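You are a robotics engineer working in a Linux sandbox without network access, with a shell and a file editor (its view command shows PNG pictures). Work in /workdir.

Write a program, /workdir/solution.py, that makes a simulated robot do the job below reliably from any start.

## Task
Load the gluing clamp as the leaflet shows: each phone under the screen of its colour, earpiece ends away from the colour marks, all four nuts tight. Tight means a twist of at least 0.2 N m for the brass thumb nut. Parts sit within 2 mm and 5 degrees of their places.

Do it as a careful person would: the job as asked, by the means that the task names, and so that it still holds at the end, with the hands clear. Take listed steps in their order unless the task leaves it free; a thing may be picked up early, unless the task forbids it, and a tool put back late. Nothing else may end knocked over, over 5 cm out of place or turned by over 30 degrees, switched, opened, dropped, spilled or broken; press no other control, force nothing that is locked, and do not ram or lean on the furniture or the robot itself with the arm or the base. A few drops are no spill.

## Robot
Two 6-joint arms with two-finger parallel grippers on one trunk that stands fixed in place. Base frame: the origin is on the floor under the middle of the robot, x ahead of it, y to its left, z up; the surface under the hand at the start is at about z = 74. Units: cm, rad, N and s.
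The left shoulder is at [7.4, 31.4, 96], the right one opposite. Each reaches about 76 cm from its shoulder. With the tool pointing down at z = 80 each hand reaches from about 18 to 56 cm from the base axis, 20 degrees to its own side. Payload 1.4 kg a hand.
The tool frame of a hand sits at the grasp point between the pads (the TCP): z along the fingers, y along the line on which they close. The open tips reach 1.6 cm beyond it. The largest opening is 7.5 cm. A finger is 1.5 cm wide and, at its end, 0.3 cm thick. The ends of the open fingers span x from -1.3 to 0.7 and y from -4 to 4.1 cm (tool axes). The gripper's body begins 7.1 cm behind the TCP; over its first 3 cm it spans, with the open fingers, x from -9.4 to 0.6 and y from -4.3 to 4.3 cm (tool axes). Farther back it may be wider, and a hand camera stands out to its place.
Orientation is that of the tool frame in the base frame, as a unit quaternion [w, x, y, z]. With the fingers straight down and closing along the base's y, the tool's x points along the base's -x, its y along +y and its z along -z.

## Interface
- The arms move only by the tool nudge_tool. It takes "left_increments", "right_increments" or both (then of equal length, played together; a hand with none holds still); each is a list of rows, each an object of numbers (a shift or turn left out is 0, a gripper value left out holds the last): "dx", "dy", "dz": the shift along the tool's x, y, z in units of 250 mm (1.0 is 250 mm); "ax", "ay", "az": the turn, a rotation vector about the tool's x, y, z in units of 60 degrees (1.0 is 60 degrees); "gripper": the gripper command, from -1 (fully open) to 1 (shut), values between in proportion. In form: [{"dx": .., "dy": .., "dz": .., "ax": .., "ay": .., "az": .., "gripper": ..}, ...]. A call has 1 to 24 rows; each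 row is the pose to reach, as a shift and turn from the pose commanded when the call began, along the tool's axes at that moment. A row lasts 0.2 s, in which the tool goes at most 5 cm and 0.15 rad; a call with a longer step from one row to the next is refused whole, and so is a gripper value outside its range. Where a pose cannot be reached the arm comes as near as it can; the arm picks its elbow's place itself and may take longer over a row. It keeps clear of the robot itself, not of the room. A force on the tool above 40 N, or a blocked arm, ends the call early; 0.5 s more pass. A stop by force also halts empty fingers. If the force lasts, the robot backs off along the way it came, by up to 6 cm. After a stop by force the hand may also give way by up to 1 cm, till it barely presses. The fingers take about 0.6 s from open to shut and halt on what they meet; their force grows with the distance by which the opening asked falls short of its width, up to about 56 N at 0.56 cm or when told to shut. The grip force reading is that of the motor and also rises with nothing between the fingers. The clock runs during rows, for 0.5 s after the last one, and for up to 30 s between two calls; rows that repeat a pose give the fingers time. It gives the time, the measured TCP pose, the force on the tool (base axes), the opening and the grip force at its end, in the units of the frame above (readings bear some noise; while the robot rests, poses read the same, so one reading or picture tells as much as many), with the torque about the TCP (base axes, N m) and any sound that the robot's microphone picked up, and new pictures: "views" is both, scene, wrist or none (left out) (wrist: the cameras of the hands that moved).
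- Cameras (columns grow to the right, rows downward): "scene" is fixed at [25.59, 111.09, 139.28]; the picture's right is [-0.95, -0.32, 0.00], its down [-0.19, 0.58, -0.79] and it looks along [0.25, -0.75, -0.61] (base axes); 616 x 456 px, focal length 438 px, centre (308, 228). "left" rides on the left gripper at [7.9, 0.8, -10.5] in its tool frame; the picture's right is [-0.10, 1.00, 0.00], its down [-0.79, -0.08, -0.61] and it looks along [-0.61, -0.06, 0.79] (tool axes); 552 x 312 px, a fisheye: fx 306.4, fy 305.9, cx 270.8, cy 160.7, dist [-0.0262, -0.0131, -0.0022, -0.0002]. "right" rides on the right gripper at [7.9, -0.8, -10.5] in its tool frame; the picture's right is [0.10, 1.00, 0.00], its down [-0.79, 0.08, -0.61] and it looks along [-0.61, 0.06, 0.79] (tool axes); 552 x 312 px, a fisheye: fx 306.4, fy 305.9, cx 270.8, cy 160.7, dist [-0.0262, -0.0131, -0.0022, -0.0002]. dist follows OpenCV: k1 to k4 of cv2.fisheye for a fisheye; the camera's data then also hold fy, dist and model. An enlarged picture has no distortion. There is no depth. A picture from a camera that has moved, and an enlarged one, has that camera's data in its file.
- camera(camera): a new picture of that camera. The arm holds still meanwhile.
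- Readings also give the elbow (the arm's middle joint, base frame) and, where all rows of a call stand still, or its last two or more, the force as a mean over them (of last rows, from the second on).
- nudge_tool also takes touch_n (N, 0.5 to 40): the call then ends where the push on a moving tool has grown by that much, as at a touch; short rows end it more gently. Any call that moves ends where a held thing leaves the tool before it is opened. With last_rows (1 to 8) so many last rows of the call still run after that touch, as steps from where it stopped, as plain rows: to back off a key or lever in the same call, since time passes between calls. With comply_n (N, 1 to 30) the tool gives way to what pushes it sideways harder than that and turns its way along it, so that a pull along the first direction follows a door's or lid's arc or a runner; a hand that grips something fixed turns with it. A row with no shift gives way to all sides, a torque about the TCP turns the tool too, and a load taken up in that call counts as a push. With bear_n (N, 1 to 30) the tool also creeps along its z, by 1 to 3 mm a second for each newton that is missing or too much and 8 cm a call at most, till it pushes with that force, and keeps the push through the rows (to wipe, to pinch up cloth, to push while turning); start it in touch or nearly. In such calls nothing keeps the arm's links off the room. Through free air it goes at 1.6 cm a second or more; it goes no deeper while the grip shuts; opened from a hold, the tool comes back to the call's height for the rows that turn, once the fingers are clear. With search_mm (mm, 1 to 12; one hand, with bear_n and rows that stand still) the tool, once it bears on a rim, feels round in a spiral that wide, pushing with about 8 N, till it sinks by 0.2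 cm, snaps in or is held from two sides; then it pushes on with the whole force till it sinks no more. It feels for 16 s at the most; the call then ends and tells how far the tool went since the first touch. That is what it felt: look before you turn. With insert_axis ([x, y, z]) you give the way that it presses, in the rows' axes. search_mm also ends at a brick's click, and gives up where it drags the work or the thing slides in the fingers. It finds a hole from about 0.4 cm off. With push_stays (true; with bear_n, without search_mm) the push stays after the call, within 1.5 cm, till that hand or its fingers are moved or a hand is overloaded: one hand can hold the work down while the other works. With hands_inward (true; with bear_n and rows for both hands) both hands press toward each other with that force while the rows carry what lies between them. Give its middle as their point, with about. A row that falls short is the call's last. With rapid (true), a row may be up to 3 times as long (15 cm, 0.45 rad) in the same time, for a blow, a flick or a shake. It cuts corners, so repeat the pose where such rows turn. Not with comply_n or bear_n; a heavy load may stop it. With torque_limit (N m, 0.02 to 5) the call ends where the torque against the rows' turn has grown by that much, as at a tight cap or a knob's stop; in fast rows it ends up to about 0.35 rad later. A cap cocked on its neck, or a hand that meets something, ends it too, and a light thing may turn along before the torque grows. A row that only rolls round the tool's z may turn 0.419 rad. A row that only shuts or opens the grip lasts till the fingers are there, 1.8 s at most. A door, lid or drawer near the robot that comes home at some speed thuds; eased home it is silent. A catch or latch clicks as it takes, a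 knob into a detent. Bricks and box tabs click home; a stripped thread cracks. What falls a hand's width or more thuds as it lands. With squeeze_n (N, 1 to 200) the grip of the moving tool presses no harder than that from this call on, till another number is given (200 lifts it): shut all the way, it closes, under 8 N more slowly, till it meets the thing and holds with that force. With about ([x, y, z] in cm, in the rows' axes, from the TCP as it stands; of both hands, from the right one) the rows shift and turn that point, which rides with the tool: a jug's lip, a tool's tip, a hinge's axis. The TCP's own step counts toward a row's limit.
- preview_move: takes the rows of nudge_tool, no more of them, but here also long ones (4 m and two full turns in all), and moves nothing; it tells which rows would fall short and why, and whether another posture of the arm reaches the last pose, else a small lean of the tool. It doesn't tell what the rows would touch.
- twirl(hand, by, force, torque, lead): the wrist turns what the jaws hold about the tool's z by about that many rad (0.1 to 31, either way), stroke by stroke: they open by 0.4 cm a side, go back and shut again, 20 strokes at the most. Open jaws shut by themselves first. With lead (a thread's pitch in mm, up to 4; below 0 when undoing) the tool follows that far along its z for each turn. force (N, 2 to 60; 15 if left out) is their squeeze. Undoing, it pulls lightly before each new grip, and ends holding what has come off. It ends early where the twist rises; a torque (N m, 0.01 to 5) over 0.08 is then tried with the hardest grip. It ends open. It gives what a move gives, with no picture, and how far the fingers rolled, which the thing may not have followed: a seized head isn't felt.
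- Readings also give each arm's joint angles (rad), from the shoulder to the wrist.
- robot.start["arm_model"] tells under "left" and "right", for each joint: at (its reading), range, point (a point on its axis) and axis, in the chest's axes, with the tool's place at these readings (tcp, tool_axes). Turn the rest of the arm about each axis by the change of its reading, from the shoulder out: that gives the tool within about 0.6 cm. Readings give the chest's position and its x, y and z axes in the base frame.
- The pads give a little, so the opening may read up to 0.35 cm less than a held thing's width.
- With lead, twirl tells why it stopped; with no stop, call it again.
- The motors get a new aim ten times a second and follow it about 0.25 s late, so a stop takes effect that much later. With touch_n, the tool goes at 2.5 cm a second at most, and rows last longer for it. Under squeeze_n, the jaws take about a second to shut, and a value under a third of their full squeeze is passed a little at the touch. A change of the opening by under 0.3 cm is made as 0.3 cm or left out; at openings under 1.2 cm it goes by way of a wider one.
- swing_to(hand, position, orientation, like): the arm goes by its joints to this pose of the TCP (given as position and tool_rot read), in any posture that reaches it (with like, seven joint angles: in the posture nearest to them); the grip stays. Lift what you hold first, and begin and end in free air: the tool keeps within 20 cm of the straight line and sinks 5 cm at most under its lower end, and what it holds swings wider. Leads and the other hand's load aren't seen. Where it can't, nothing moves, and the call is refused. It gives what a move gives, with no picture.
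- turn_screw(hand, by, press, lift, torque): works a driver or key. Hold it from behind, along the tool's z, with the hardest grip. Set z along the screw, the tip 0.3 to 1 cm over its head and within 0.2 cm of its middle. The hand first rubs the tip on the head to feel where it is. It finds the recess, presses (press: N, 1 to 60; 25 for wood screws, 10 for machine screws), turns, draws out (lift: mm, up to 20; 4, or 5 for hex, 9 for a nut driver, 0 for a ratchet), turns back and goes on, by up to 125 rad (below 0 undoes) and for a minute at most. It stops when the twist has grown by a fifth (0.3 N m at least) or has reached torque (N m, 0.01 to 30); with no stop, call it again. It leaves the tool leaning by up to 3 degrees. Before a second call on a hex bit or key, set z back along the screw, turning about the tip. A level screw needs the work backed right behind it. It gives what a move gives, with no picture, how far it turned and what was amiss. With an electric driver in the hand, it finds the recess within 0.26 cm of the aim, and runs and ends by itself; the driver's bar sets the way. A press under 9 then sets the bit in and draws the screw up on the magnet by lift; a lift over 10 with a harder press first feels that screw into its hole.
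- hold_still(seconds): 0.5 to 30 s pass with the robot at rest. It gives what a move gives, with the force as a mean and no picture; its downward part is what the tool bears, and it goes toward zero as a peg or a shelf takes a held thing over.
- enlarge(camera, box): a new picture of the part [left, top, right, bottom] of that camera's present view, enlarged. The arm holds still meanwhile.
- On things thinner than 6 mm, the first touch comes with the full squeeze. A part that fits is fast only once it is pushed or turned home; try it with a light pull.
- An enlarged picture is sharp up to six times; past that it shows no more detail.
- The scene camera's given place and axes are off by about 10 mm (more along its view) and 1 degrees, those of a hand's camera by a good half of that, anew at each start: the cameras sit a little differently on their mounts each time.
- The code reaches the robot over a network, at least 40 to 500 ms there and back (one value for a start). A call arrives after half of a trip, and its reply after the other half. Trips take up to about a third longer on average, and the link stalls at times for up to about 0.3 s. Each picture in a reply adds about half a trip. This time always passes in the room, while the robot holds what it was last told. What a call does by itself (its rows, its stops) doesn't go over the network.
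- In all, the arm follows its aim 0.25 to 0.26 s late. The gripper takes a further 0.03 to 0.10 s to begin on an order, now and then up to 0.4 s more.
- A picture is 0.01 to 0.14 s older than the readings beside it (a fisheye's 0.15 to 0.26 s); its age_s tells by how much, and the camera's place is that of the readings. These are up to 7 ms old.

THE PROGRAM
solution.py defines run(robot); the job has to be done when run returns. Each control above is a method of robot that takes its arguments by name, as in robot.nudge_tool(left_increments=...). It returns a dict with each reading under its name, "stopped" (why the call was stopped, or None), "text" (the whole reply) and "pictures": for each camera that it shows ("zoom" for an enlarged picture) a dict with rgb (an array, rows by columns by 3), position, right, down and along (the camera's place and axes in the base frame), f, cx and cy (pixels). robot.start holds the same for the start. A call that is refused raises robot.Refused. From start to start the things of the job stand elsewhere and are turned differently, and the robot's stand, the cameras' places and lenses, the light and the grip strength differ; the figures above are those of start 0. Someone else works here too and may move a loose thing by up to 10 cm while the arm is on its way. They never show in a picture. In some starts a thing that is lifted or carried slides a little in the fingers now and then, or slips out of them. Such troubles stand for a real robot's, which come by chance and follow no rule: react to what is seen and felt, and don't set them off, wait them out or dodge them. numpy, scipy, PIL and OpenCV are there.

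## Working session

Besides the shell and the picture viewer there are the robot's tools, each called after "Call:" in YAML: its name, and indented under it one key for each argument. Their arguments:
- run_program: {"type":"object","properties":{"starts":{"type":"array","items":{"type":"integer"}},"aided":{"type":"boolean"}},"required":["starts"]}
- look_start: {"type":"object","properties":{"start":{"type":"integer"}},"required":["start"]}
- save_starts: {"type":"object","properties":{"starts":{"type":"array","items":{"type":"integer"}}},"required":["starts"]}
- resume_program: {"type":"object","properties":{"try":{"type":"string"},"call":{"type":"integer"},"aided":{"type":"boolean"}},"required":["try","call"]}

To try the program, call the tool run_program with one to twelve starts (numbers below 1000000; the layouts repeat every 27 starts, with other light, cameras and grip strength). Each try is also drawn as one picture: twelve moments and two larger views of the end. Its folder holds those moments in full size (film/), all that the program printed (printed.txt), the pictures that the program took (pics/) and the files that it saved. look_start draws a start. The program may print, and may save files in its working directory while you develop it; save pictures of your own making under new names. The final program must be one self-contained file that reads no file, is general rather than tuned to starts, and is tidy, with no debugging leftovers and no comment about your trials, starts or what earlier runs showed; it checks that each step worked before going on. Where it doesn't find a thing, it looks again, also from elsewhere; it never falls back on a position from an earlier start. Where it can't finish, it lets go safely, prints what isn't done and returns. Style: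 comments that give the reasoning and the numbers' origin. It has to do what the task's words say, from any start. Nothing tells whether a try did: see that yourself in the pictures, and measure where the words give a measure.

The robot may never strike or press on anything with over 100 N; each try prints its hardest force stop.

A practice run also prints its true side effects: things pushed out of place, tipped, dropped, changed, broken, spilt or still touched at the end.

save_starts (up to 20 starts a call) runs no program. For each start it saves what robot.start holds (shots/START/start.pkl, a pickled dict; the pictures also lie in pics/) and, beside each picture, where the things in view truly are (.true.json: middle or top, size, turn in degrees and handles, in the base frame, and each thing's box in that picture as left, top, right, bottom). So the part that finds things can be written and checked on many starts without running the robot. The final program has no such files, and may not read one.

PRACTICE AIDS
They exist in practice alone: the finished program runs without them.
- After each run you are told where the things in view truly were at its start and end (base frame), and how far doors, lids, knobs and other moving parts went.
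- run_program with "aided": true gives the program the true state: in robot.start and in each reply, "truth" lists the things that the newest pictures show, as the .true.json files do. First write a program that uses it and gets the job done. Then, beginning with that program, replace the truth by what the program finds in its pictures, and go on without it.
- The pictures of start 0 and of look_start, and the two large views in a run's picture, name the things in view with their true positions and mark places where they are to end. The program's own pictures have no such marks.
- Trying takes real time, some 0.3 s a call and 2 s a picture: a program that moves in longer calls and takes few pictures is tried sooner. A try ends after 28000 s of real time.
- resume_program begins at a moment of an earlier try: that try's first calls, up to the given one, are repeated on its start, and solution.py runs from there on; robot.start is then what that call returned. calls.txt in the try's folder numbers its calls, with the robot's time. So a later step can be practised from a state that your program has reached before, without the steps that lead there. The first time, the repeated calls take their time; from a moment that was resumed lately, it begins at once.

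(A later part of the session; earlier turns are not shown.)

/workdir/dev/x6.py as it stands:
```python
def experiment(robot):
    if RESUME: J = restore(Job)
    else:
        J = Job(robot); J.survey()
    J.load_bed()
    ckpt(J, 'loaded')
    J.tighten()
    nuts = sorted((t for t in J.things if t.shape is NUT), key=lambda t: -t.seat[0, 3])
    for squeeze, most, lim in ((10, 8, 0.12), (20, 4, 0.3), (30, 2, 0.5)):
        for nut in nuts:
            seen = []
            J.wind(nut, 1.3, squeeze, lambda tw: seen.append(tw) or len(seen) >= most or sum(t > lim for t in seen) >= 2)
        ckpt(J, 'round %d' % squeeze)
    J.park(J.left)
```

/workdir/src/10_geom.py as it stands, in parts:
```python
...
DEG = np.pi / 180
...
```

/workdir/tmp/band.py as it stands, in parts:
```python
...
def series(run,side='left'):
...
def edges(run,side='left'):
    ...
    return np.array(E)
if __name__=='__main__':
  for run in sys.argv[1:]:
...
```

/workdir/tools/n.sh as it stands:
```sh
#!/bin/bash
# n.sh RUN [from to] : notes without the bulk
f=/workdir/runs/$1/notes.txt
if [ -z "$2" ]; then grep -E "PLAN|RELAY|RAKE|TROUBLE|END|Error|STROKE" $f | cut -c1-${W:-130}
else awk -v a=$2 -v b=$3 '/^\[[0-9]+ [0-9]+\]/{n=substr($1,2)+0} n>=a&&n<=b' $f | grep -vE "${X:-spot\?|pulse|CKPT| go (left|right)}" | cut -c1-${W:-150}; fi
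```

```bash
cd /workdir; cat > tmp/band2.py <<'E'
exec(open('tmp/band.py').read().split("if __name__")[0])
for run in sys.argv[1:]:
    E=edges(run); print(run)
    for j,bins in ((1,(10,35,45,52,70)),(2,(10,32,38,44,70))):
      for name,m in (('free',E[:,4]==0),('load',E[:,4]>5.15)):
        s=' J%d %s'%(j+1,name)
        for a,b in zip(bins,bins[1:]):
            s+=' |%d'%a
            for sg in (-1,1):
                x=E[m&(E[:,1]==j)&(E[:,2]==sg)&(E[:,5]>a)&(E[:,5]<=b),3]
                s+=' %5.2f±%.1f(%2d)'%(np.median(x),x.std(),len(x)) if len(x) else '      -      '
        print(s)
    # pulses: J3 creep against the offset before
    P=[(c['i'],c['op'],(c['a0']-c['q0'])[2]/DEG,(c['A'][0]-c['q0'])[3]/DEG,(c['q']-c['q0'])[2]/DEG,(c['q']-c['q0'])[1]/DEG) for c in series(run) if len(c['A'])==3 and abs(c['A'][-1]-c['q0']).max()<.1*DEG]
    P=np.array(P)
    for name,m in (('J4-',P[:,3]<-1),('J4 0',abs(P[:,3])<.3),('J4+',P[:,3]>1)):
        print('  pulse',name,m.sum(),'J3 moves',np.percentile(P[m,4],[10,50,75,90,100]),'J2',np.percentile(P[m,5],[0,50,100]))
E
timeout 500 python3 tmp/band2.py 019_start6 019_start1 019_start12 018_start2
```

```text
019_start6
 J2 free |10 -1.12±0.2( 4)  1.22±0.2( 5) |35 -1.71±0.2( 8)  1.30±0.3(18) |45 -2.01±0.2( 8)  1.60±0.3(28) |52 -2.09±0.2( 3)  1.76±0.3( 8)
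 J2 load |10 -1.90±0.0( 1)      -       |35 -2.13±0.2( 4)  1.86±0.0( 1) |45 -2.22±0.4( 6)  1.95±0.5(32) |52 -1.82±0.5( 2)  1.73±0.5( 6)
 J3 free |10 -1.32±0.6(68)  0.68±0.4(20) |32 -1.86±0.0( 1)  0.77±0.5( 2) |38      -            -       |44      -            -      
 J3 load |10 -1.69±0.7(20)  0.58±0.0( 1) |32 -2.10±0.0( 1)      -       |38      -            -       |44      -            -      
  pulse J4- 259 J3 moves [0.00 0.00 0.11 0.40 1.55] J2 [-0.23  0.00  0.23]
  pulse J4 0 25 J3 moves [0.00 0.00 0.00 0.11 0.92] J2 [-0.11  0.00  0.11]
  pulse J4+ 91 J3 moves [0.00 0.00 0.23 0.57 1.09] J2 [-0.29  0.00  0.11]
019_start1
 J2 free |10 -1.16±0.2( 8)  0.83±0.2(13) |35 -1.80±0.2(22)  1.30±0.2(32) |45 -1.69±0.0( 2)  1.71±0.2( 6) |52      -        2.16±0.0( 2)
 J2 load |10 -1.69±0.2( 4)  1.07±0.1( 2) |35 -2.46±0.3( 4)  1.57±0.3(21) |45 -1.92±0.0( 1)      -       |52      -            -      
 J3 free |10 -1.10±0.4(47)  0.59±0.4(22) |32      -            -       |38      -            -       |44      -            -      
 J3 load |10 -1.31±0.4(16)  0.59±0.0( 1) |32      -            -       |38      -            -       |44      -            -      
  pulse J4- 203 J3 moves [0.00 0.00 0.06 0.11 0.46] J2 [-0.34  0.00  0.11]
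  pulse J4 0 102 J3 moves [-0.06  0.00  0.00  0.06  0.11] J2 [-0.11  0.00  0.11]
  pulse J4+ 73 J3 moves [-0.06  0.00  0.00  0.06  0.11] J2 [-0.06  0.00  0.11]
019_start12
 J2 free |10 -1.19±0.0( 1)  0.69±0.1( 2) |35 -1.88±0.2( 2)  1.25±0.2(10) |45 -2.29±0.2( 3)  0.39±0.8(11) |52 -2.14±0.3( 3)  0.83±0.5( 7)
 J2 load |10      -            -       |35 -2.15±0.3( 4)  0.90±0.0( 1) |45 -2.46±0.0( 1)  0.57±0.0( 1) |52 -3.03±0.0( 2)  1.49±0.6(15)
 J3 free |10 -0.85±0.6(25)  0.90±0.3(10) |32 -1.68±0.5( 3)      -       |38      -            -       |44      -            -      
 J3 load |10 -1.46±0.3( 3)  0.49±0.1( 3) |32 -1.84±0.1( 2)  1.17±0.6( 2) |38      -            -       |44      -            -      
  pulse J4- 71 J3 moves [-0.23  0.00  0.00  0.34  0.69] J2 [-0.23  0.00  1.09]
  pulse J4 0 20 J3 moves [-0.36  0.00  0.00  0.01  0.11] J2 [0.00 0.00 2.12]
  pulse J4+ 13 J3 moves [-0.32  0.00  0.11  0.16  4.01] J2 [-1.38  0.00  2.12]
018_start2
 J2 free |10 -1.25±0.2(14)  1.10±0.3(18) |35 -1.80±0.3( 7)  1.25±0.4(29) |45 -2.37±0.5( 3)  1.35±0.5(19) |52      -        1.18±0.5( 2)
 J2 load |10 -2.35±0.0( 1)      -       |35 -2.26±0.4( 2)  1.07±0.0( 1) |45 -2.45±0.2( 4)  1.79±0.4(12) |52      -            -      
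 J3 free |10 -0.94±0.8(67)  0.83±0.6(34) |32      -            -       |38      -            -       |44      -            -      
 J3 load |10 -1.05±0.8(13)  1.07±0.0( 1) |32      -            -       |38      -            -       |44      -            -      
  pulse J4- 48 J3 moves [-0.11  0.00  0.01  0.29  1.09] J2 [-0.11  0.00  0.11]
  pulse J4 0 4 J3 moves [0.00 0.06 0.11 0.11 0.11] J2 [0.00 0.00 0.00]
  pulse J4+ 12 J3 moves [0.00 0.00 0.00 0.10 0.11] J2 [-0.06  0.00  0.00]
```

```bash
cd /workdir; tools/n.sh 019_start12; W=110 X="spot|CKPT| go (left|right)|  bed|held" tools/n.sh 019_start12 75 112 | head -36
```

```text
[48 147] PLAN gold phone [46.22 36.29 74.37] to [0.00 0.00 0.62] hold [-1.37  0.00  1.10] 23.00 roll 0.00
[197 298] TROUBLE the gold phone does not land in its place
[211 322] PLAN gold phone [46.13 36.47 74.90] to [0.00 0.00 0.62] hold [-1.37  0.00  1.10] 23.00 roll 0.21
[248 367] PLAN white phone [46.08 45.43 74.37] to [0.00 8.40 0.62] hold [-0.37  0.00  1.10] 23.00 roll 0.05
[283 412] PLAN blue phone [45.86 58.77 74.51] to [ 0.00 -8.40  0.62] hold [0.32 0.00 0.96] 34.00 roll 0.19
[351 498] PLAN white screen [46.94 -5.86 74.98] to [0.00 8.40 0.92] hold [-0.87  0.00  1.42] 23.00 roll 0.16
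[395 552] RELAY right blue screen [ 46.83 -14.92  75.08] to [46.63 -5.85 75.38] 0.63 hold [-1.15  0.00  1.50] 0.00
[409 576] TROUBLE the right arm stopped: stopped in row 4 (right hand): the held thing left the tool; the commanded pose is now th
[419 596] RELAY right blue screen [ 46.80 -14.55  75.08] to [46.63 -5.85 75.38] 0.63 hold [-1.65  0.00  1.50] 0.00
[443 632] PLAN blue screen [46.43 -5.83 75.34] to [ 0.00 -8.40  0.92] hold [-0.18  0.00  1.28] 34.00 roll 0.27
[456 656] TROUBLE the blue screen does not lie between the fingers as planned
[460 664] PLAN blue screen [46.01 -5.79 75.73] to [ 0.00 -8.40  0.92] hold [-0.18  0.00  1.28] 34.00 roll 0.19
[524 739] TROUBLE the bed is not made out
[542 769] PLAN blue screen [46.05 -6.04 75.59] to [ 0.00 -8.40  0.92] hold [-0.18  0.00  1.28] 34.00 roll 0.22
[557 788] TROUBLE the blue screen does not lie between the fingers as planned
[561 796] PLAN blue screen [45.40 -6.07 75.73] to [ 0.00 -8.40  0.92] hold [-0.18  0.00  1.28] 34.00 roll 0.22
[578 822] TROUBLE the fingers missed the blue screen
[578 822] END real 1088 cpu 119
[75 181] miss [-0.89  0.13  0.41 -0.08  1.45 -0.15]
[77 183] miss [-0.90  0.13  0.41 -0.09  1.44 -0.16]
[78 185] lower 0.41 2.19 [-0.06 -0.06 -0.38 -0.00  0.00  0.00] [1.9, -0.7, 2.9]
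[79 185] miss [-0.85  0.07  0.32 -0.19  1.22 -0.19]
[82 188] miss [-0.88  0.07  0.33 -0.16  1.33 -0.21]
[84 190] miss [-0.92  0.08  0.36 -0.12  1.40 -0.21]
[86 192] miss [-0.92  0.07  0.35 -0.16  1.33 -0.22]
[88 193] miss [-0.94  0.07  0.37 -0.17  1.36 -0.21]
[90 195] miss [-0.93  0.07  0.39 -0.17  1.35 -0.22]
[92 197] miss [-0.93  0.07  0.41 -0.20  1.34 -0.22]
[94 199] miss [-0.98  0.08  0.43 -0.13  1.44 -0.22]
[95 201] lower 0.43 2.19 [-0.15 -0.03 -0.38  0.00  0.00 -0.00] [0.1, -0.1, 4.3]
[96 201] miss [-1.03  0.07  0.31 -0.12  1.28 -0.28]
[99 204] miss [-1.03  0.07  0.32 -0.11  1.29 -0.30]
[101 205] miss [-1.04  0.06  0.33 -0.12  1.29 -0.30]
[103 207] miss [-1.10  0.08  0.35 -0.03  1.42 -0.30]
[105 209] miss [-1.19  0.10  0.41  0.02  1.64 -0.30]
[107 211] miss [-1.19  0.09  0.44 -0.04  1.61 -0.32]
[109 213] miss [-1.20  0.09  0.45 -0.01  1.62 -0.32]
[111 214] miss [-1.29  0.12  0.48  0.07  1.83 -0.31]
[112 217] lower 0.48 2.19 [-0.10 -0.02 -0.50  0.00  0.01 -0.00] [0.1, -0.5, 3.9]
```

```bash
cd /workdir; ls; wc -l src/* dev/wrap.py dev/x6.py
```

```text
__pycache__
dev
pics
runs
shots
solution.py
src
start0
tmp
tools
   151 src/10_geom.py
   217 src/20_shapes.py
   240 src/30_vision.py
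    60 src/40_kin.py
   252 src/50_arm.py
   324 src/60_bench.py
   331 src/70_hands.py
    83 src/80_nuts.py
   241 src/90_job.py
    54 dev/wrap.py
    14 dev/x6.py
  1967 total
```

```bash
cd /workdir; cat src/10_geom* src/20_shapes* src/40_kin*
```

```text
from contextlib import suppress
from functools import lru_cache

import cv2
import numpy as np
from scipy.optimize import least_squares
from scipy.spatial import ConvexHull
from scipy.spatial.transform import Rotation

DEG = np.pi / 180
UP = np.array([0.0, 0.0, 1.0])


# ---------------------------------------------------------------- geometry

def rot(vector):
    return cv2.Rodrigues(np.array(vector, float))[0]


def rotvec(R):
    return Rotation.from_matrix(R).as_rotvec()


def pose(p=(0, 0, 0), R=np.eye(3)):
    T = np.eye(4)
    T[:3, :3], T[:3, 3] = R, p
    return T


def shift(x=0.0, y=0.0, z=0.0):
    return pose((x, y, z))


def turn(x=0.0, y=0.0, z=0.0):
    return pose(R=rot((x, y, z)))


def flat(x, y, z, yaw=0.0):
    return pose((x, y, z), rot((0, 0, yaw)))


def lifted(T, height):
    return shift(z=height) @ T


def inv(T):
    return pose(-T[:3, :3].T @ T[:3, 3], T[:3, :3].T)


def apply(T, points):
    return np.asarray(points, float) @ T[:3, :3].T + T[:3, 3]


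def gap(A, B):
    """Shift and rotation vector that take pose A to pose B, in the axes both are given in."""
    return np.r_[B[:3, 3] - A[:3, 3], rotvec(B[:3, :3] @ A[:3, :3].T)]


def moved(T, d):
    return pose(T[:3, 3] + d[:3], rot(d[3:]) @ T[:3, :3])


def heading(T):
    return np.arctan2(T[1, 0], T[0, 0])


def slope(T):
    return np.arccos(np.clip(T[2, 2], -1, 1))


def wrap(angle, period=2 * np.pi):
    return (angle + period / 2) % period - period / 2


def norm(v):
    return np.linalg.norm(v, axis=-1)


def unit(v):
    return v / np.maximum(norm(v), 1e-12)[..., None]


def ramp(x, zero, one):
    return np.clip((x - zero) / (one - zero), 0, 1)


def grid(u0, u1, v0, v1, step):
    """Cell centres that fill a rectangle."""
    u, v = [np.linspace(a, b, 2 * max(1, round(abs(b - a) / step)) + 1)[1::2] for a, b in ((u0, u1), (v0, v1))]
    return np.stack(np.meshgrid(u, v), -1).reshape(-1, 2)


def frame(a, b, width, step):
    """Points in a band of that width outside the rectangle of half sides a and b."""
    sides = [grid(-a, a, b, b + width, step), grid(a, a + width, -b, b, step)]
    return np.vstack(sides + [-s for s in sides])


def circle(radius, n=24, centre=(0, 0)):
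    t = np.arange(n) * 2 * np.pi / n
    return radius * np.c_[np.cos(t), np.sin(t)] + centre


def prism(outline, z0, z1):
    return [(u, v, z) for u, v in outline for z in (z0, z1)]


CORNERS = [(su, sv) for su in (-1, 1) for sv in (-1, 1)]


def rounded(a, b, r=0.0):
    arc = np.linspace(0, np.pi / 2, 4 if r else 1)
    return [(su * (a - r + r * np.cos(t)), sv * (b - r + r * np.sin(t))) for su, sv in CORNERS for t in arc]


class Solid:
    """A convex body: it has an outline, and it hides what lies behind it."""

    def __init__(self, vertices, tint=None, room=np.inf):
        self.vertices, self.tint, self.room = np.array(vertices, float), tint, room
        hull = ConvexHull(self.vertices)
        self.faces = hull.equations
        self.planes = np.unique(self.faces.round(6), axis=0)
        self.edges = np.array([(tri[k - 1], tri[k - 2], f, other[k])
                               for f, (tri, other) in enumerate(zip(hull.simplices, hull.neighbors))
                               for k in range(3)
                               if other[k] > f and self.faces[f, :3] @ self.faces[other[k], :3] < 1 - 1e-6])

    def outline(self, eye):
        """Ends and outward directions of the edges between faces turned to and from the eye."""
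        front = self.faces[:, :3] @ eye + self.faces[:, 3] > 0
        a, b, f, g = self.edges[front[self.edges[:, 2]] != front[self.edges[:, 3]]].T
        return self.vertices[a], self.vertices[b], self.faces[f, :3] + self.faces[g, :3]

    def creases(self, eye):
        """The same for the square edges between two faces that are both turned to the eye."""
        front = self.faces[:, :3] @ eye + self.faces[:, 3] > 0.5
        f, g = self.edges[:, 2:].T
        a, b, f, g = self.edges[front[f] & front[g] & ((self.faces[f] * self.faces[g])[:, :3].sum(1) < 0.1)].T
        return self.vertices[a], self.vertices[b], self.faces[f, :3] - self.faces[g, :3]

    def hides(self, eye, points, margin, far=1.0):
        """Whether the sight lines to the points, up to `far` times their length, pass through."""
        start = self.planes[:, :3] @ eye + self.planes[:, 3] - margin
        rate = (points - eye) @ self.planes[:, :3].T
        t = -start / np.where(np.abs(rate) < 1e-9, 1e-9, rate)
        return np.where(rate < 0, t, 0).max(1).clip(0) < np.minimum(np.where(rate < 0, 99, t).min(1), far)

    def clearance(self, points):
        """A lower bound of each point's distance; below 0 inside."""
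        return (points @ self.planes[:, :3].T + self.planes[:, 3]).max(1)


# ---------------------------------------------------------------- the parts

class Shape:
    """What a thing looks like. Its origin is the middle of its top face, u runs along it, w up."""

    def __init__(self, name, half, thick, period=2 * np.pi):
        self.name, self.half, self.thick, self.period = name, np.array(half), thick, period
        self.kind = name.split()[-1]
        # Height of the top face over the table as laid out: the mat is 0.4 thick, a screen's stand 0.85.
        self.top = thick + (1.25 if self.kind == 'screen' else 0.4)
        self.solids, self.lines, self.patches = [], [], []
        a, b = half
        skin = circle(a, 16) if period == 0 else np.vstack([frame(a - 0.1, b - 0.1, 0.2, 0.5), grid(-a, a, -b, b, 1.0)])
        self.skin = np.c_[skin, np.zeros(len(skin))]

    def solid(self, vertices, tint=None, room=np.inf):
        """`room` is how far an edge is from the next one that it could be taken for."""
        self.solids.append(Solid(vertices, tint, room))

    def line(self, a, b, outward, tint, room=np.inf):
        """A printed edge, with more of the tint on its inner side."""
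        self.lines.append((np.array(a, float), np.array(b, float), np.array(outward, float), tint, room))

    def rectangle(self, u0, u1, v0, v1, tint, room=np.inf, trim=0.1, w=0.02):
        for u, out in ((u0, -1), (u1, 1)):
            self.line((u, v0 + trim, w), (u, v1 - trim, w), (out, 0, 0), tint, room)
        for v, out in ((v0, -1), (v1, 1)):
            self.line((u0 + trim, v, w), (u1 - trim, v, w), (0, out, 0), tint, room)

    def ring(self, centre, radius, tint, room=np.inf, w=0.0):
        for d in circle(1, 12):
            middle, side = np.r_[centre + radius * d, w], 0.24 * radius * np.array([-d[1], d[0], 0])
            self.line(middle - side, middle + side, (*d, 0), tint, room)

    def patch(self, colour, weight, points):
        """Points that show the colour class, or with a weight below 0 do not."""
        self.patches.append((colour, weight, np.c_[points, np.zeros(len(points))]))

    def edge_points(self, eye, step, blur):
        """Points along the edges that the eye sees, with direction, outward direction and tint."""
        edges = [(*line[:4], -1) for line in self.lines if line[4] > blur]
        for i, solid in enumerate(self.solids):
            if solid.tint and solid.room > blur:
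                edges += [(*edge, solid.tint, i) for edge in zip(*solid.outline(eye))]
        if self.kind in ('pad', 'platen') and blur < 0.2:
            edges += [(*edge, 'any', 0) for edge in zip(*self.solids[0].creases(eye))]
        a, b, out, tint, owner = map(np.array, zip(*edges))
        count = np.floor(norm(b - a) / step + 0.7).astype(int)
        e = np.repeat(np.arange(len(a)), count)
        t = (np.arange(len(e)) - np.repeat(np.cumsum(count) - count, count) + 0.5) / count[e]
        points, keep = a[e] + t[:, None] * (b - a)[e], np.ones(len(e), bool)
        # An outline in front of another solid of the same thing has no contrast, so it goes too.
        far = np.where(owner[e] < 0, 0.985, 9.0)
        for i, solid in enumerate(self.solids):
            keep &= ~solid.hides(eye, points, 0.02, far) | (owner[e] == i)
        e = e[keep]
        return points[keep], unit(b - a)[e], out[e], tint[e]


# All sizes below are in cm and were measured in enlarged pictures of the parts.
COLOURS = ('white', 'gold', 'blue')
PHONE_HALF = {'white': (5.8, 2.8), 'gold': (6.2, 2.95), 'blue': (6.6, 3.1)}
NEST_V = {'white': 8.4, 'gold': 0.0, 'blue': -8.4}
STUD_U, STUD_V, STUD_TOP = 3.6, 13.3, 5.1
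FACE = 0.35  # tool x of the fingers' side that faces the camera; the tip ends 1.3 behind it
RIM_TINT = {'white': 'light', 'gold': 'gold', 'blue': 'blue'}


def own_colour(shape, colour, points, weight):
    for other, cast in (('gold', 'warm'), ('blue', 'cool')):
        shape.patch(cast, weight if other == colour else -0.6 * weight, points)


def make_phone(colour):
    """u points to the earpiece end, which has the large board with the white chip."""
    a, b = PHONE_HALF[colour]
    shape = Shape(colour + ' phone', (a, b), 0.62)
    shape.solid(prism(rounded(a, b), -0.62, 0), RIM_TINT[colour], 0.25)
    lip = [(0, 0), (0.15, 0), (0.08, 0.22), (0, 0.22)]
    for su, sv in CORNERS:
        shape.solid([(su * (a - d), sv * (b - s), z) for d, z in lip for s in (0, 1.73)], RIM_TINT[colour], 0.12)
        shape.solid([(su * (a - s), sv * (b - d), z) for d, z in lip for s in (0, 1.73)], RIM_TINT[colour], 0.12)
    # The print scales with the phone: battery, flex strip, large board, small board and chip.
    battery, strip, large, small, chip = np.array([
        (-0.694, 0.387, -0.370, 0.773), (-0.755, 0.425, -0.701, -0.479), (0.464, 0.869, -0.775, 0.774),
        (-0.888, -0.760, -0.739, 0.738), (0.539, 0.795, 0.087, 0.669)]) * (a, a, b, b)
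    for box, tint in ((battery, 'dark'), (strip, 'gold'), (large, 'dark'), (small, 'dark'), (chip, 'light')):
        shape.rectangle(*box, tint)
    for inset, tint in ((0.242, 'dark'), (0.436, 'light')):
        shape.rectangle(inset - a, a - inset, inset - b, b - inset, tint, 0.19, 0.2)
    shape.patch('black', 1.0, grid(*battery, 0.3))
    shape.patch('black', -0.4, grid(*chip, 0.3))
    shape.patch('black', -0.3, grid(*strip, 0.3))
    shape.patch('black', -0.3, frame(a + 0.2, b + 0.2, 0.5, 0.3))
    shape.patch('gold', 1.0, grid(*strip, 0.3))
    shape.patch('gold', -1.0, grid(*battery, 0.3))
    own_colour(shape, colour, frame(a - 0.2, b - 0.2, 0.16, 0.3), 0.8)
    return shape


def make_screen(colour):
    """u points to the earpiece slot; the other end has the round button."""
    a, b = np.array(PHONE_HALF[colour]) - 0.2
    shape = Shape(colour + ' screen', (a, b), 0.3)
    shape.solid(prism(rounded(a, b), -0.3, 0), 'any', 0.27)
    display = (-0.7445 * a, 0.778 * a, -0.899 * b, 0.899 * b)
    shape.rectangle(*display, 'dark')
    shape.rectangle(0.873 * a, 0.899 * a, -0.24 * b, 0.24 * b, 'dark', 0.3, 0.03)
    shape.ring((-0.879 * a, 0), 0.165 * b, 'any', 0.3, 0.02)
    bezel = np.vstack([grid(s * 0.8 * a, s * 0.98 * a, -0.95 * b, 0.95 * b, 0.3) for s in (-1, 1)])
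    shape.patch('black', 1.0, grid(*display, 0.3))
    shape.patch('black', -0.7, bezel)
    shape.patch('black', -0.3, frame(a, b, 0.5, 0.3))
    own_colour(shape, colour, bezel, 0.7)
    shape.patch('mat', -0.5, bezel)
    return shape


def make_slab(name, a, b, thick, corner, colour, tint):
    shape = Shape(name, (a, b), thick, np.pi)
    shape.solid(prism(rounded(a, b, corner), -thick, 0), tint)
    shape.patch(colour, 0.5, grid(-a, a, -b, b, 0.3))
    shape.patch(colour, 0.5, frame(a - 0.8, b - 0.8, 0.6, 0.3))
    shape.patch(colour, -1.0, frame(a + 0.3, b + 0.3, 0.7, 0.3))
    return shape


def make_pad(width=5.2):
    """In a grip the foam narrows, along its whole length, to the fingers' opening."""
    return make_slab('pad', 5.6, width / 2, 0.8, 0.4, 'orange', 'orange')


def make_bar():
    shape = make_slab('bar', 14.5, 1.1, 1.0, 0.25, 'red', 'red')
    for end in (-1, 1):
        shape.ring((end * STUD_V, 0), 0.475, 'any', 0.4)
        shape.line((end * 14.5, -0.8, 0.02), (end * 14.5, 0.8, 0.02), (end, 0, 0), 'any')
        shape.patch('red', -0.3, grid(end * 14.9, end * 15.9, -1.1, 1.1, 0.3))
        shape.patch('red', 0.3, grid(end * 11.5, end * 14.3, -0.9, 0.9, 0.3))
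    return shape


def make_nut():
    shape = Shape('nut', (1.3, 1.3), 1.4, 0)
    shape.solid(prism(circle(1.3), -0.9, 0), 'brass')
    shape.solid(prism(circle(0.8), -1.4, -0.9))
    shape.ring((0, 0), 0.42, 'any', 0.4)
    shape.patch('brass', 1.0, np.vstack([circle(r) for r in (0.65, 0.9, 1.15)]))
    shape.patch('brass', -1.0, np.vstack([circle(r) for r in (2.0, 2.3)]))
    return shape


def make_bed():
    """u points away from the colour marks."""
    shape = Shape('bed', (8.25, 14.5), 1.4)
    shape.rectangle(-8.25, 8.25, -14.5, 14.5, 'steel', 0.6, 0.8, 0)
    stop = [(0, 0), (0.5, 0), (0.5, 0.4), (0.15, 0.4), (0, 0.25)]
    stops, around = [], []
    for colour, v in NEST_V.items():
        a, b = np.array(PHONE_HALF[colour]) + 0.04
        for su, sv in CORNERS:
            shape.solid([(su * (a + d), v + sv * (b + s), z) for d, z in stop for s in (-1.3, 0.5)], 'dark')
            shape.solid([(su * (a + s), v + sv * (b + d), z) for d, z in stop for s in (-1.3, 0)], 'dark')
            stops += [(su * (a + 0.25), v + sv * (b - s)) for s in (-0.25, 0.2, 0.6, 1.0)]
            stops += [(su * (a - s), v + sv * (b + 0.25)) for s in (0.2, 0.6, 1.0)]
            around += [(su * (a + 0.3), v + sv * (b - 2.0)), (su * (a - 2.1), v + sv * (b + 0.7))]
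        shape.rectangle(-8.1, -7.5, v - 1.4, v + 1.4, RIM_TINT[colour], trim=0.05, w=0)
        if colour != 'white':
            shape.patch(colour, 0.3, grid(-8.0, -7.6, v - 1.2, v + 1.2, 0.3))
            shape.patch(colour, -0.3, grid(7.6, 8.0, v - 1.2, v + 1.2, 0.3))
    for su, sv in CORNERS:
        centre = (su * STUD_U, sv * STUD_V)
        shape.solid(prism(circle(0.4, 24, centre), 0, STUD_TOP - 0.24)
                    + [(*p, STUD_TOP) for p in circle(0.23, 24, centre)], 'any')
        shape.skin = np.vstack([shape.skin] + [(*p, w) for p in circle(0.4, 8, centre) for w in (1, 2, 3, 4, STUD_TOP)])
    shape.skin = np.vstack([shape.skin, np.c_[stops, np.full(len(stops), 0.4)]])
    shape.patch('dim', 1.0, stops)
    shape.patch('dim', -1.0, around)
    shape.patch('mat', -0.4, frame(7.0, 12.8, 1.0, 0.5))
    shape.patch('mat', 0.4, grid(-10.5, -9.0, -14, 14, 0.5))
    return shape


def make_fingers(opening):
    """Both fingers in the tool frame: bodies that hide and collide, and the outline of the tips."""
    shape = Shape('fingers', (0, 0), 0)
    for side in (-1, 1):
        def at(x, y, z):
            return np.array((FACE + x, side * (opening / 2 + y), z))
        near, outer, far = at(0, 0, 1.6), at(0, 0.283, 1.6), at(-1.29, -0.02, 1.45)
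        for a, b, out in ((near, outer, (0, 0, 1)), (near, far, (0, -side, 0)),
                          (far, at(-3.9, 0.11, -1.5), (0, -side, 0)), (outer, at(0, 0.6, -0.2), (0, side, 0))):
            shape.line(a + 0.08 * (b - a), b - 0.08 * (b - a), out, 'dark')
    return shape


@lru_cache(64)
def finger_bodies(opening):
    tip = [(0, 0, 1.6), (0, 0.3, 1.6), (-1.3, 0, 1.5), (-1.3, 0.3, 1.5)]
    neck = [(0, 0, -0.5), (0, 0.7, -0.5), (-3.1, 0, -0.5), (-3.1, 0.5, -0.5)]
    root = [(0, 0, -7), (0, 3.3, -7), (-8.7, 0, -7), (-8.7, 1.5, -7)]
    bodies = [Solid([(FACE + x, side * (opening / 2 + y), z) for x, y, z in part])
              for side in (-1, 1) for part in (tip + neck, neck + root)]
    return bodies + [Solid(prism([(x, y) for x in (0.6, -9.4) for y in (-4.6, 4.6)], -12, -6.3))]


# The camera is a cube of 2.3 cm on a strut; 0.4 cm is added for its mount's play.
CAMERA_BODY = Solid([(x, y, z) for x, z in ((8.9, -9.3), (10.8, -11.7), (8.4, -13.6), (0, -13.6), (0, -11.5))
                     for y in (-2.4, 2.4)])
PHONE = {colour: make_phone(colour) for colour in COLOURS}
SCREEN = {colour: make_screen(colour) for colour in COLOURS}
PLATEN = make_slab('platen', 5.7, 2.75, 0.8, 0.27, 'black', 'black')
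PAD, BAR, NUT, BED = make_pad(), make_bar(), make_nut(), make_bed()
STAND = prism(grid(-4, 4, -1.8, 1.8, 0.6), -0.3, -0.7)  # points of a screen's stand, in the screen's frame
COUNT = {**dict.fromkeys([*PHONE.values(), *SCREEN.values()], 1), PAD: 3, PLATEN: 3, BAR: 2, NUT: 4}


# ---------------------------------------------------------------- the arms

def camera_pose(data):
    return pose(data['position'], rot(rotvec(np.array([data['right'], data['down'], data['along']]).T)))


class Chain:
    """An arm's kinematics: a swivel, three pitch joints in one plane, a wrist yaw and a roll."""

    def __init__(self, start, side):
        model = start['arm_model'][side]
        self.used = [i for i, axis in enumerate(model['axis']) if norm(np.array(axis)) > 0.5]
        # One arm counts its swivel, wrist yaw and roll the other way round.
        mirror = -np.sign(model['axis'][0][2])
        self.sense = np.array([mirror, 1, 1, 1, mirror, mirror])
        q, points = self.angles(model['at']), np.array(model['point'])[self.used] + start['chest position']
        self.low, self.high = np.sort([self.angles(end) for end in np.array(model['range']).T], axis=0)
        self.base = points[0] * (1, 1, 0)
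        R = self.axes(q)
        # The wrist centre is where the roll axis meets that of the wrist yaw.
        points[4] = points[5] + R[:, 2] * ((points[4] - points[5]) @ R[:, 2])
        plane = apply(turn(z=q[0]), points[1:5] - self.base) @ (1j, 0, 1)
        # In the arm's plane, as complex numbers (up + i outward), each link at pitch 0.
        self.shoulder, self.links = plane[0], np.diff(plane) / np.exp(1j * np.cumsum(q[1:4]))
        self.hand = (np.array(model['tcp']) + start['chest position'] - points[4]) @ R * (1, 0, 1)

    def angles(self, reading):
        middle = np.array([0, 0, 0, 0, np.pi / 2, 0])
        return middle + self.sense * (np.array(reading)[self.used] - middle)

    @staticmethod
    def axes(q):
        return rot((0, 0, -q[0])) @ rot((0, q[1:4].sum(), 0)) @ rot((np.pi / 2 - q[4], 0, 0)) @ rot((0, 0, -q[5]))

    def pivots(self, q):
        return self.shoulder + np.r_[0, np.cumsum(self.links * np.exp(1j * np.cumsum(q[1:4])))]

    def forward(self, q):
        wrist, R = self.pivots(q)[-1], self.axes(q)
        return pose(self.base + (wrist.imag * np.cos(q[0]), -wrist.imag * np.sin(q[0]), wrist.real) + R @ self.hand, R)

    def inverse(self, T):
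        """The joint angles with the elbow up; too far a pose gives a straight elbow."""
        x, y, z = T[:3, 3] - T[:3, :3] @ self.hand - self.base
        swivel = -np.arctan2(y, x)
        R = rot((0, 0, swivel)) @ T[:3, :3]
        pitch = np.pi + np.arctan2(-R[0, 2], -R[2, 2])
        yaw, roll = np.pi / 2 + np.arcsin(R[1, 2]), -np.arctan2(R[1, 0], R[1, 1])
        span = z + 1j * np.hypot(x, y) - self.shoulder - self.links[2] * np.exp(1j * pitch)
        a, b = np.abs(self.links[:2])
        bend = np.arccos(np.clip((abs(span) ** 2 - a * a - b * b) / (2 * a * b), -1, 1))
        elbow = bend - np.angle(self.links[1] / self.links[0])
        shoulder = np.angle(span / (self.links[0] + self.links[1] * np.exp(1j * elbow)))
        return np.array([swivel, shoulder, elbow, pitch - shoulder - elbow, yaw, roll])

    def jacobian(self, q):
        T = self.forward(q)
        return np.array([gap(T, self.forward(q + d)) for d in 1e-4 * np.eye(6)]).T / 1e-4
```

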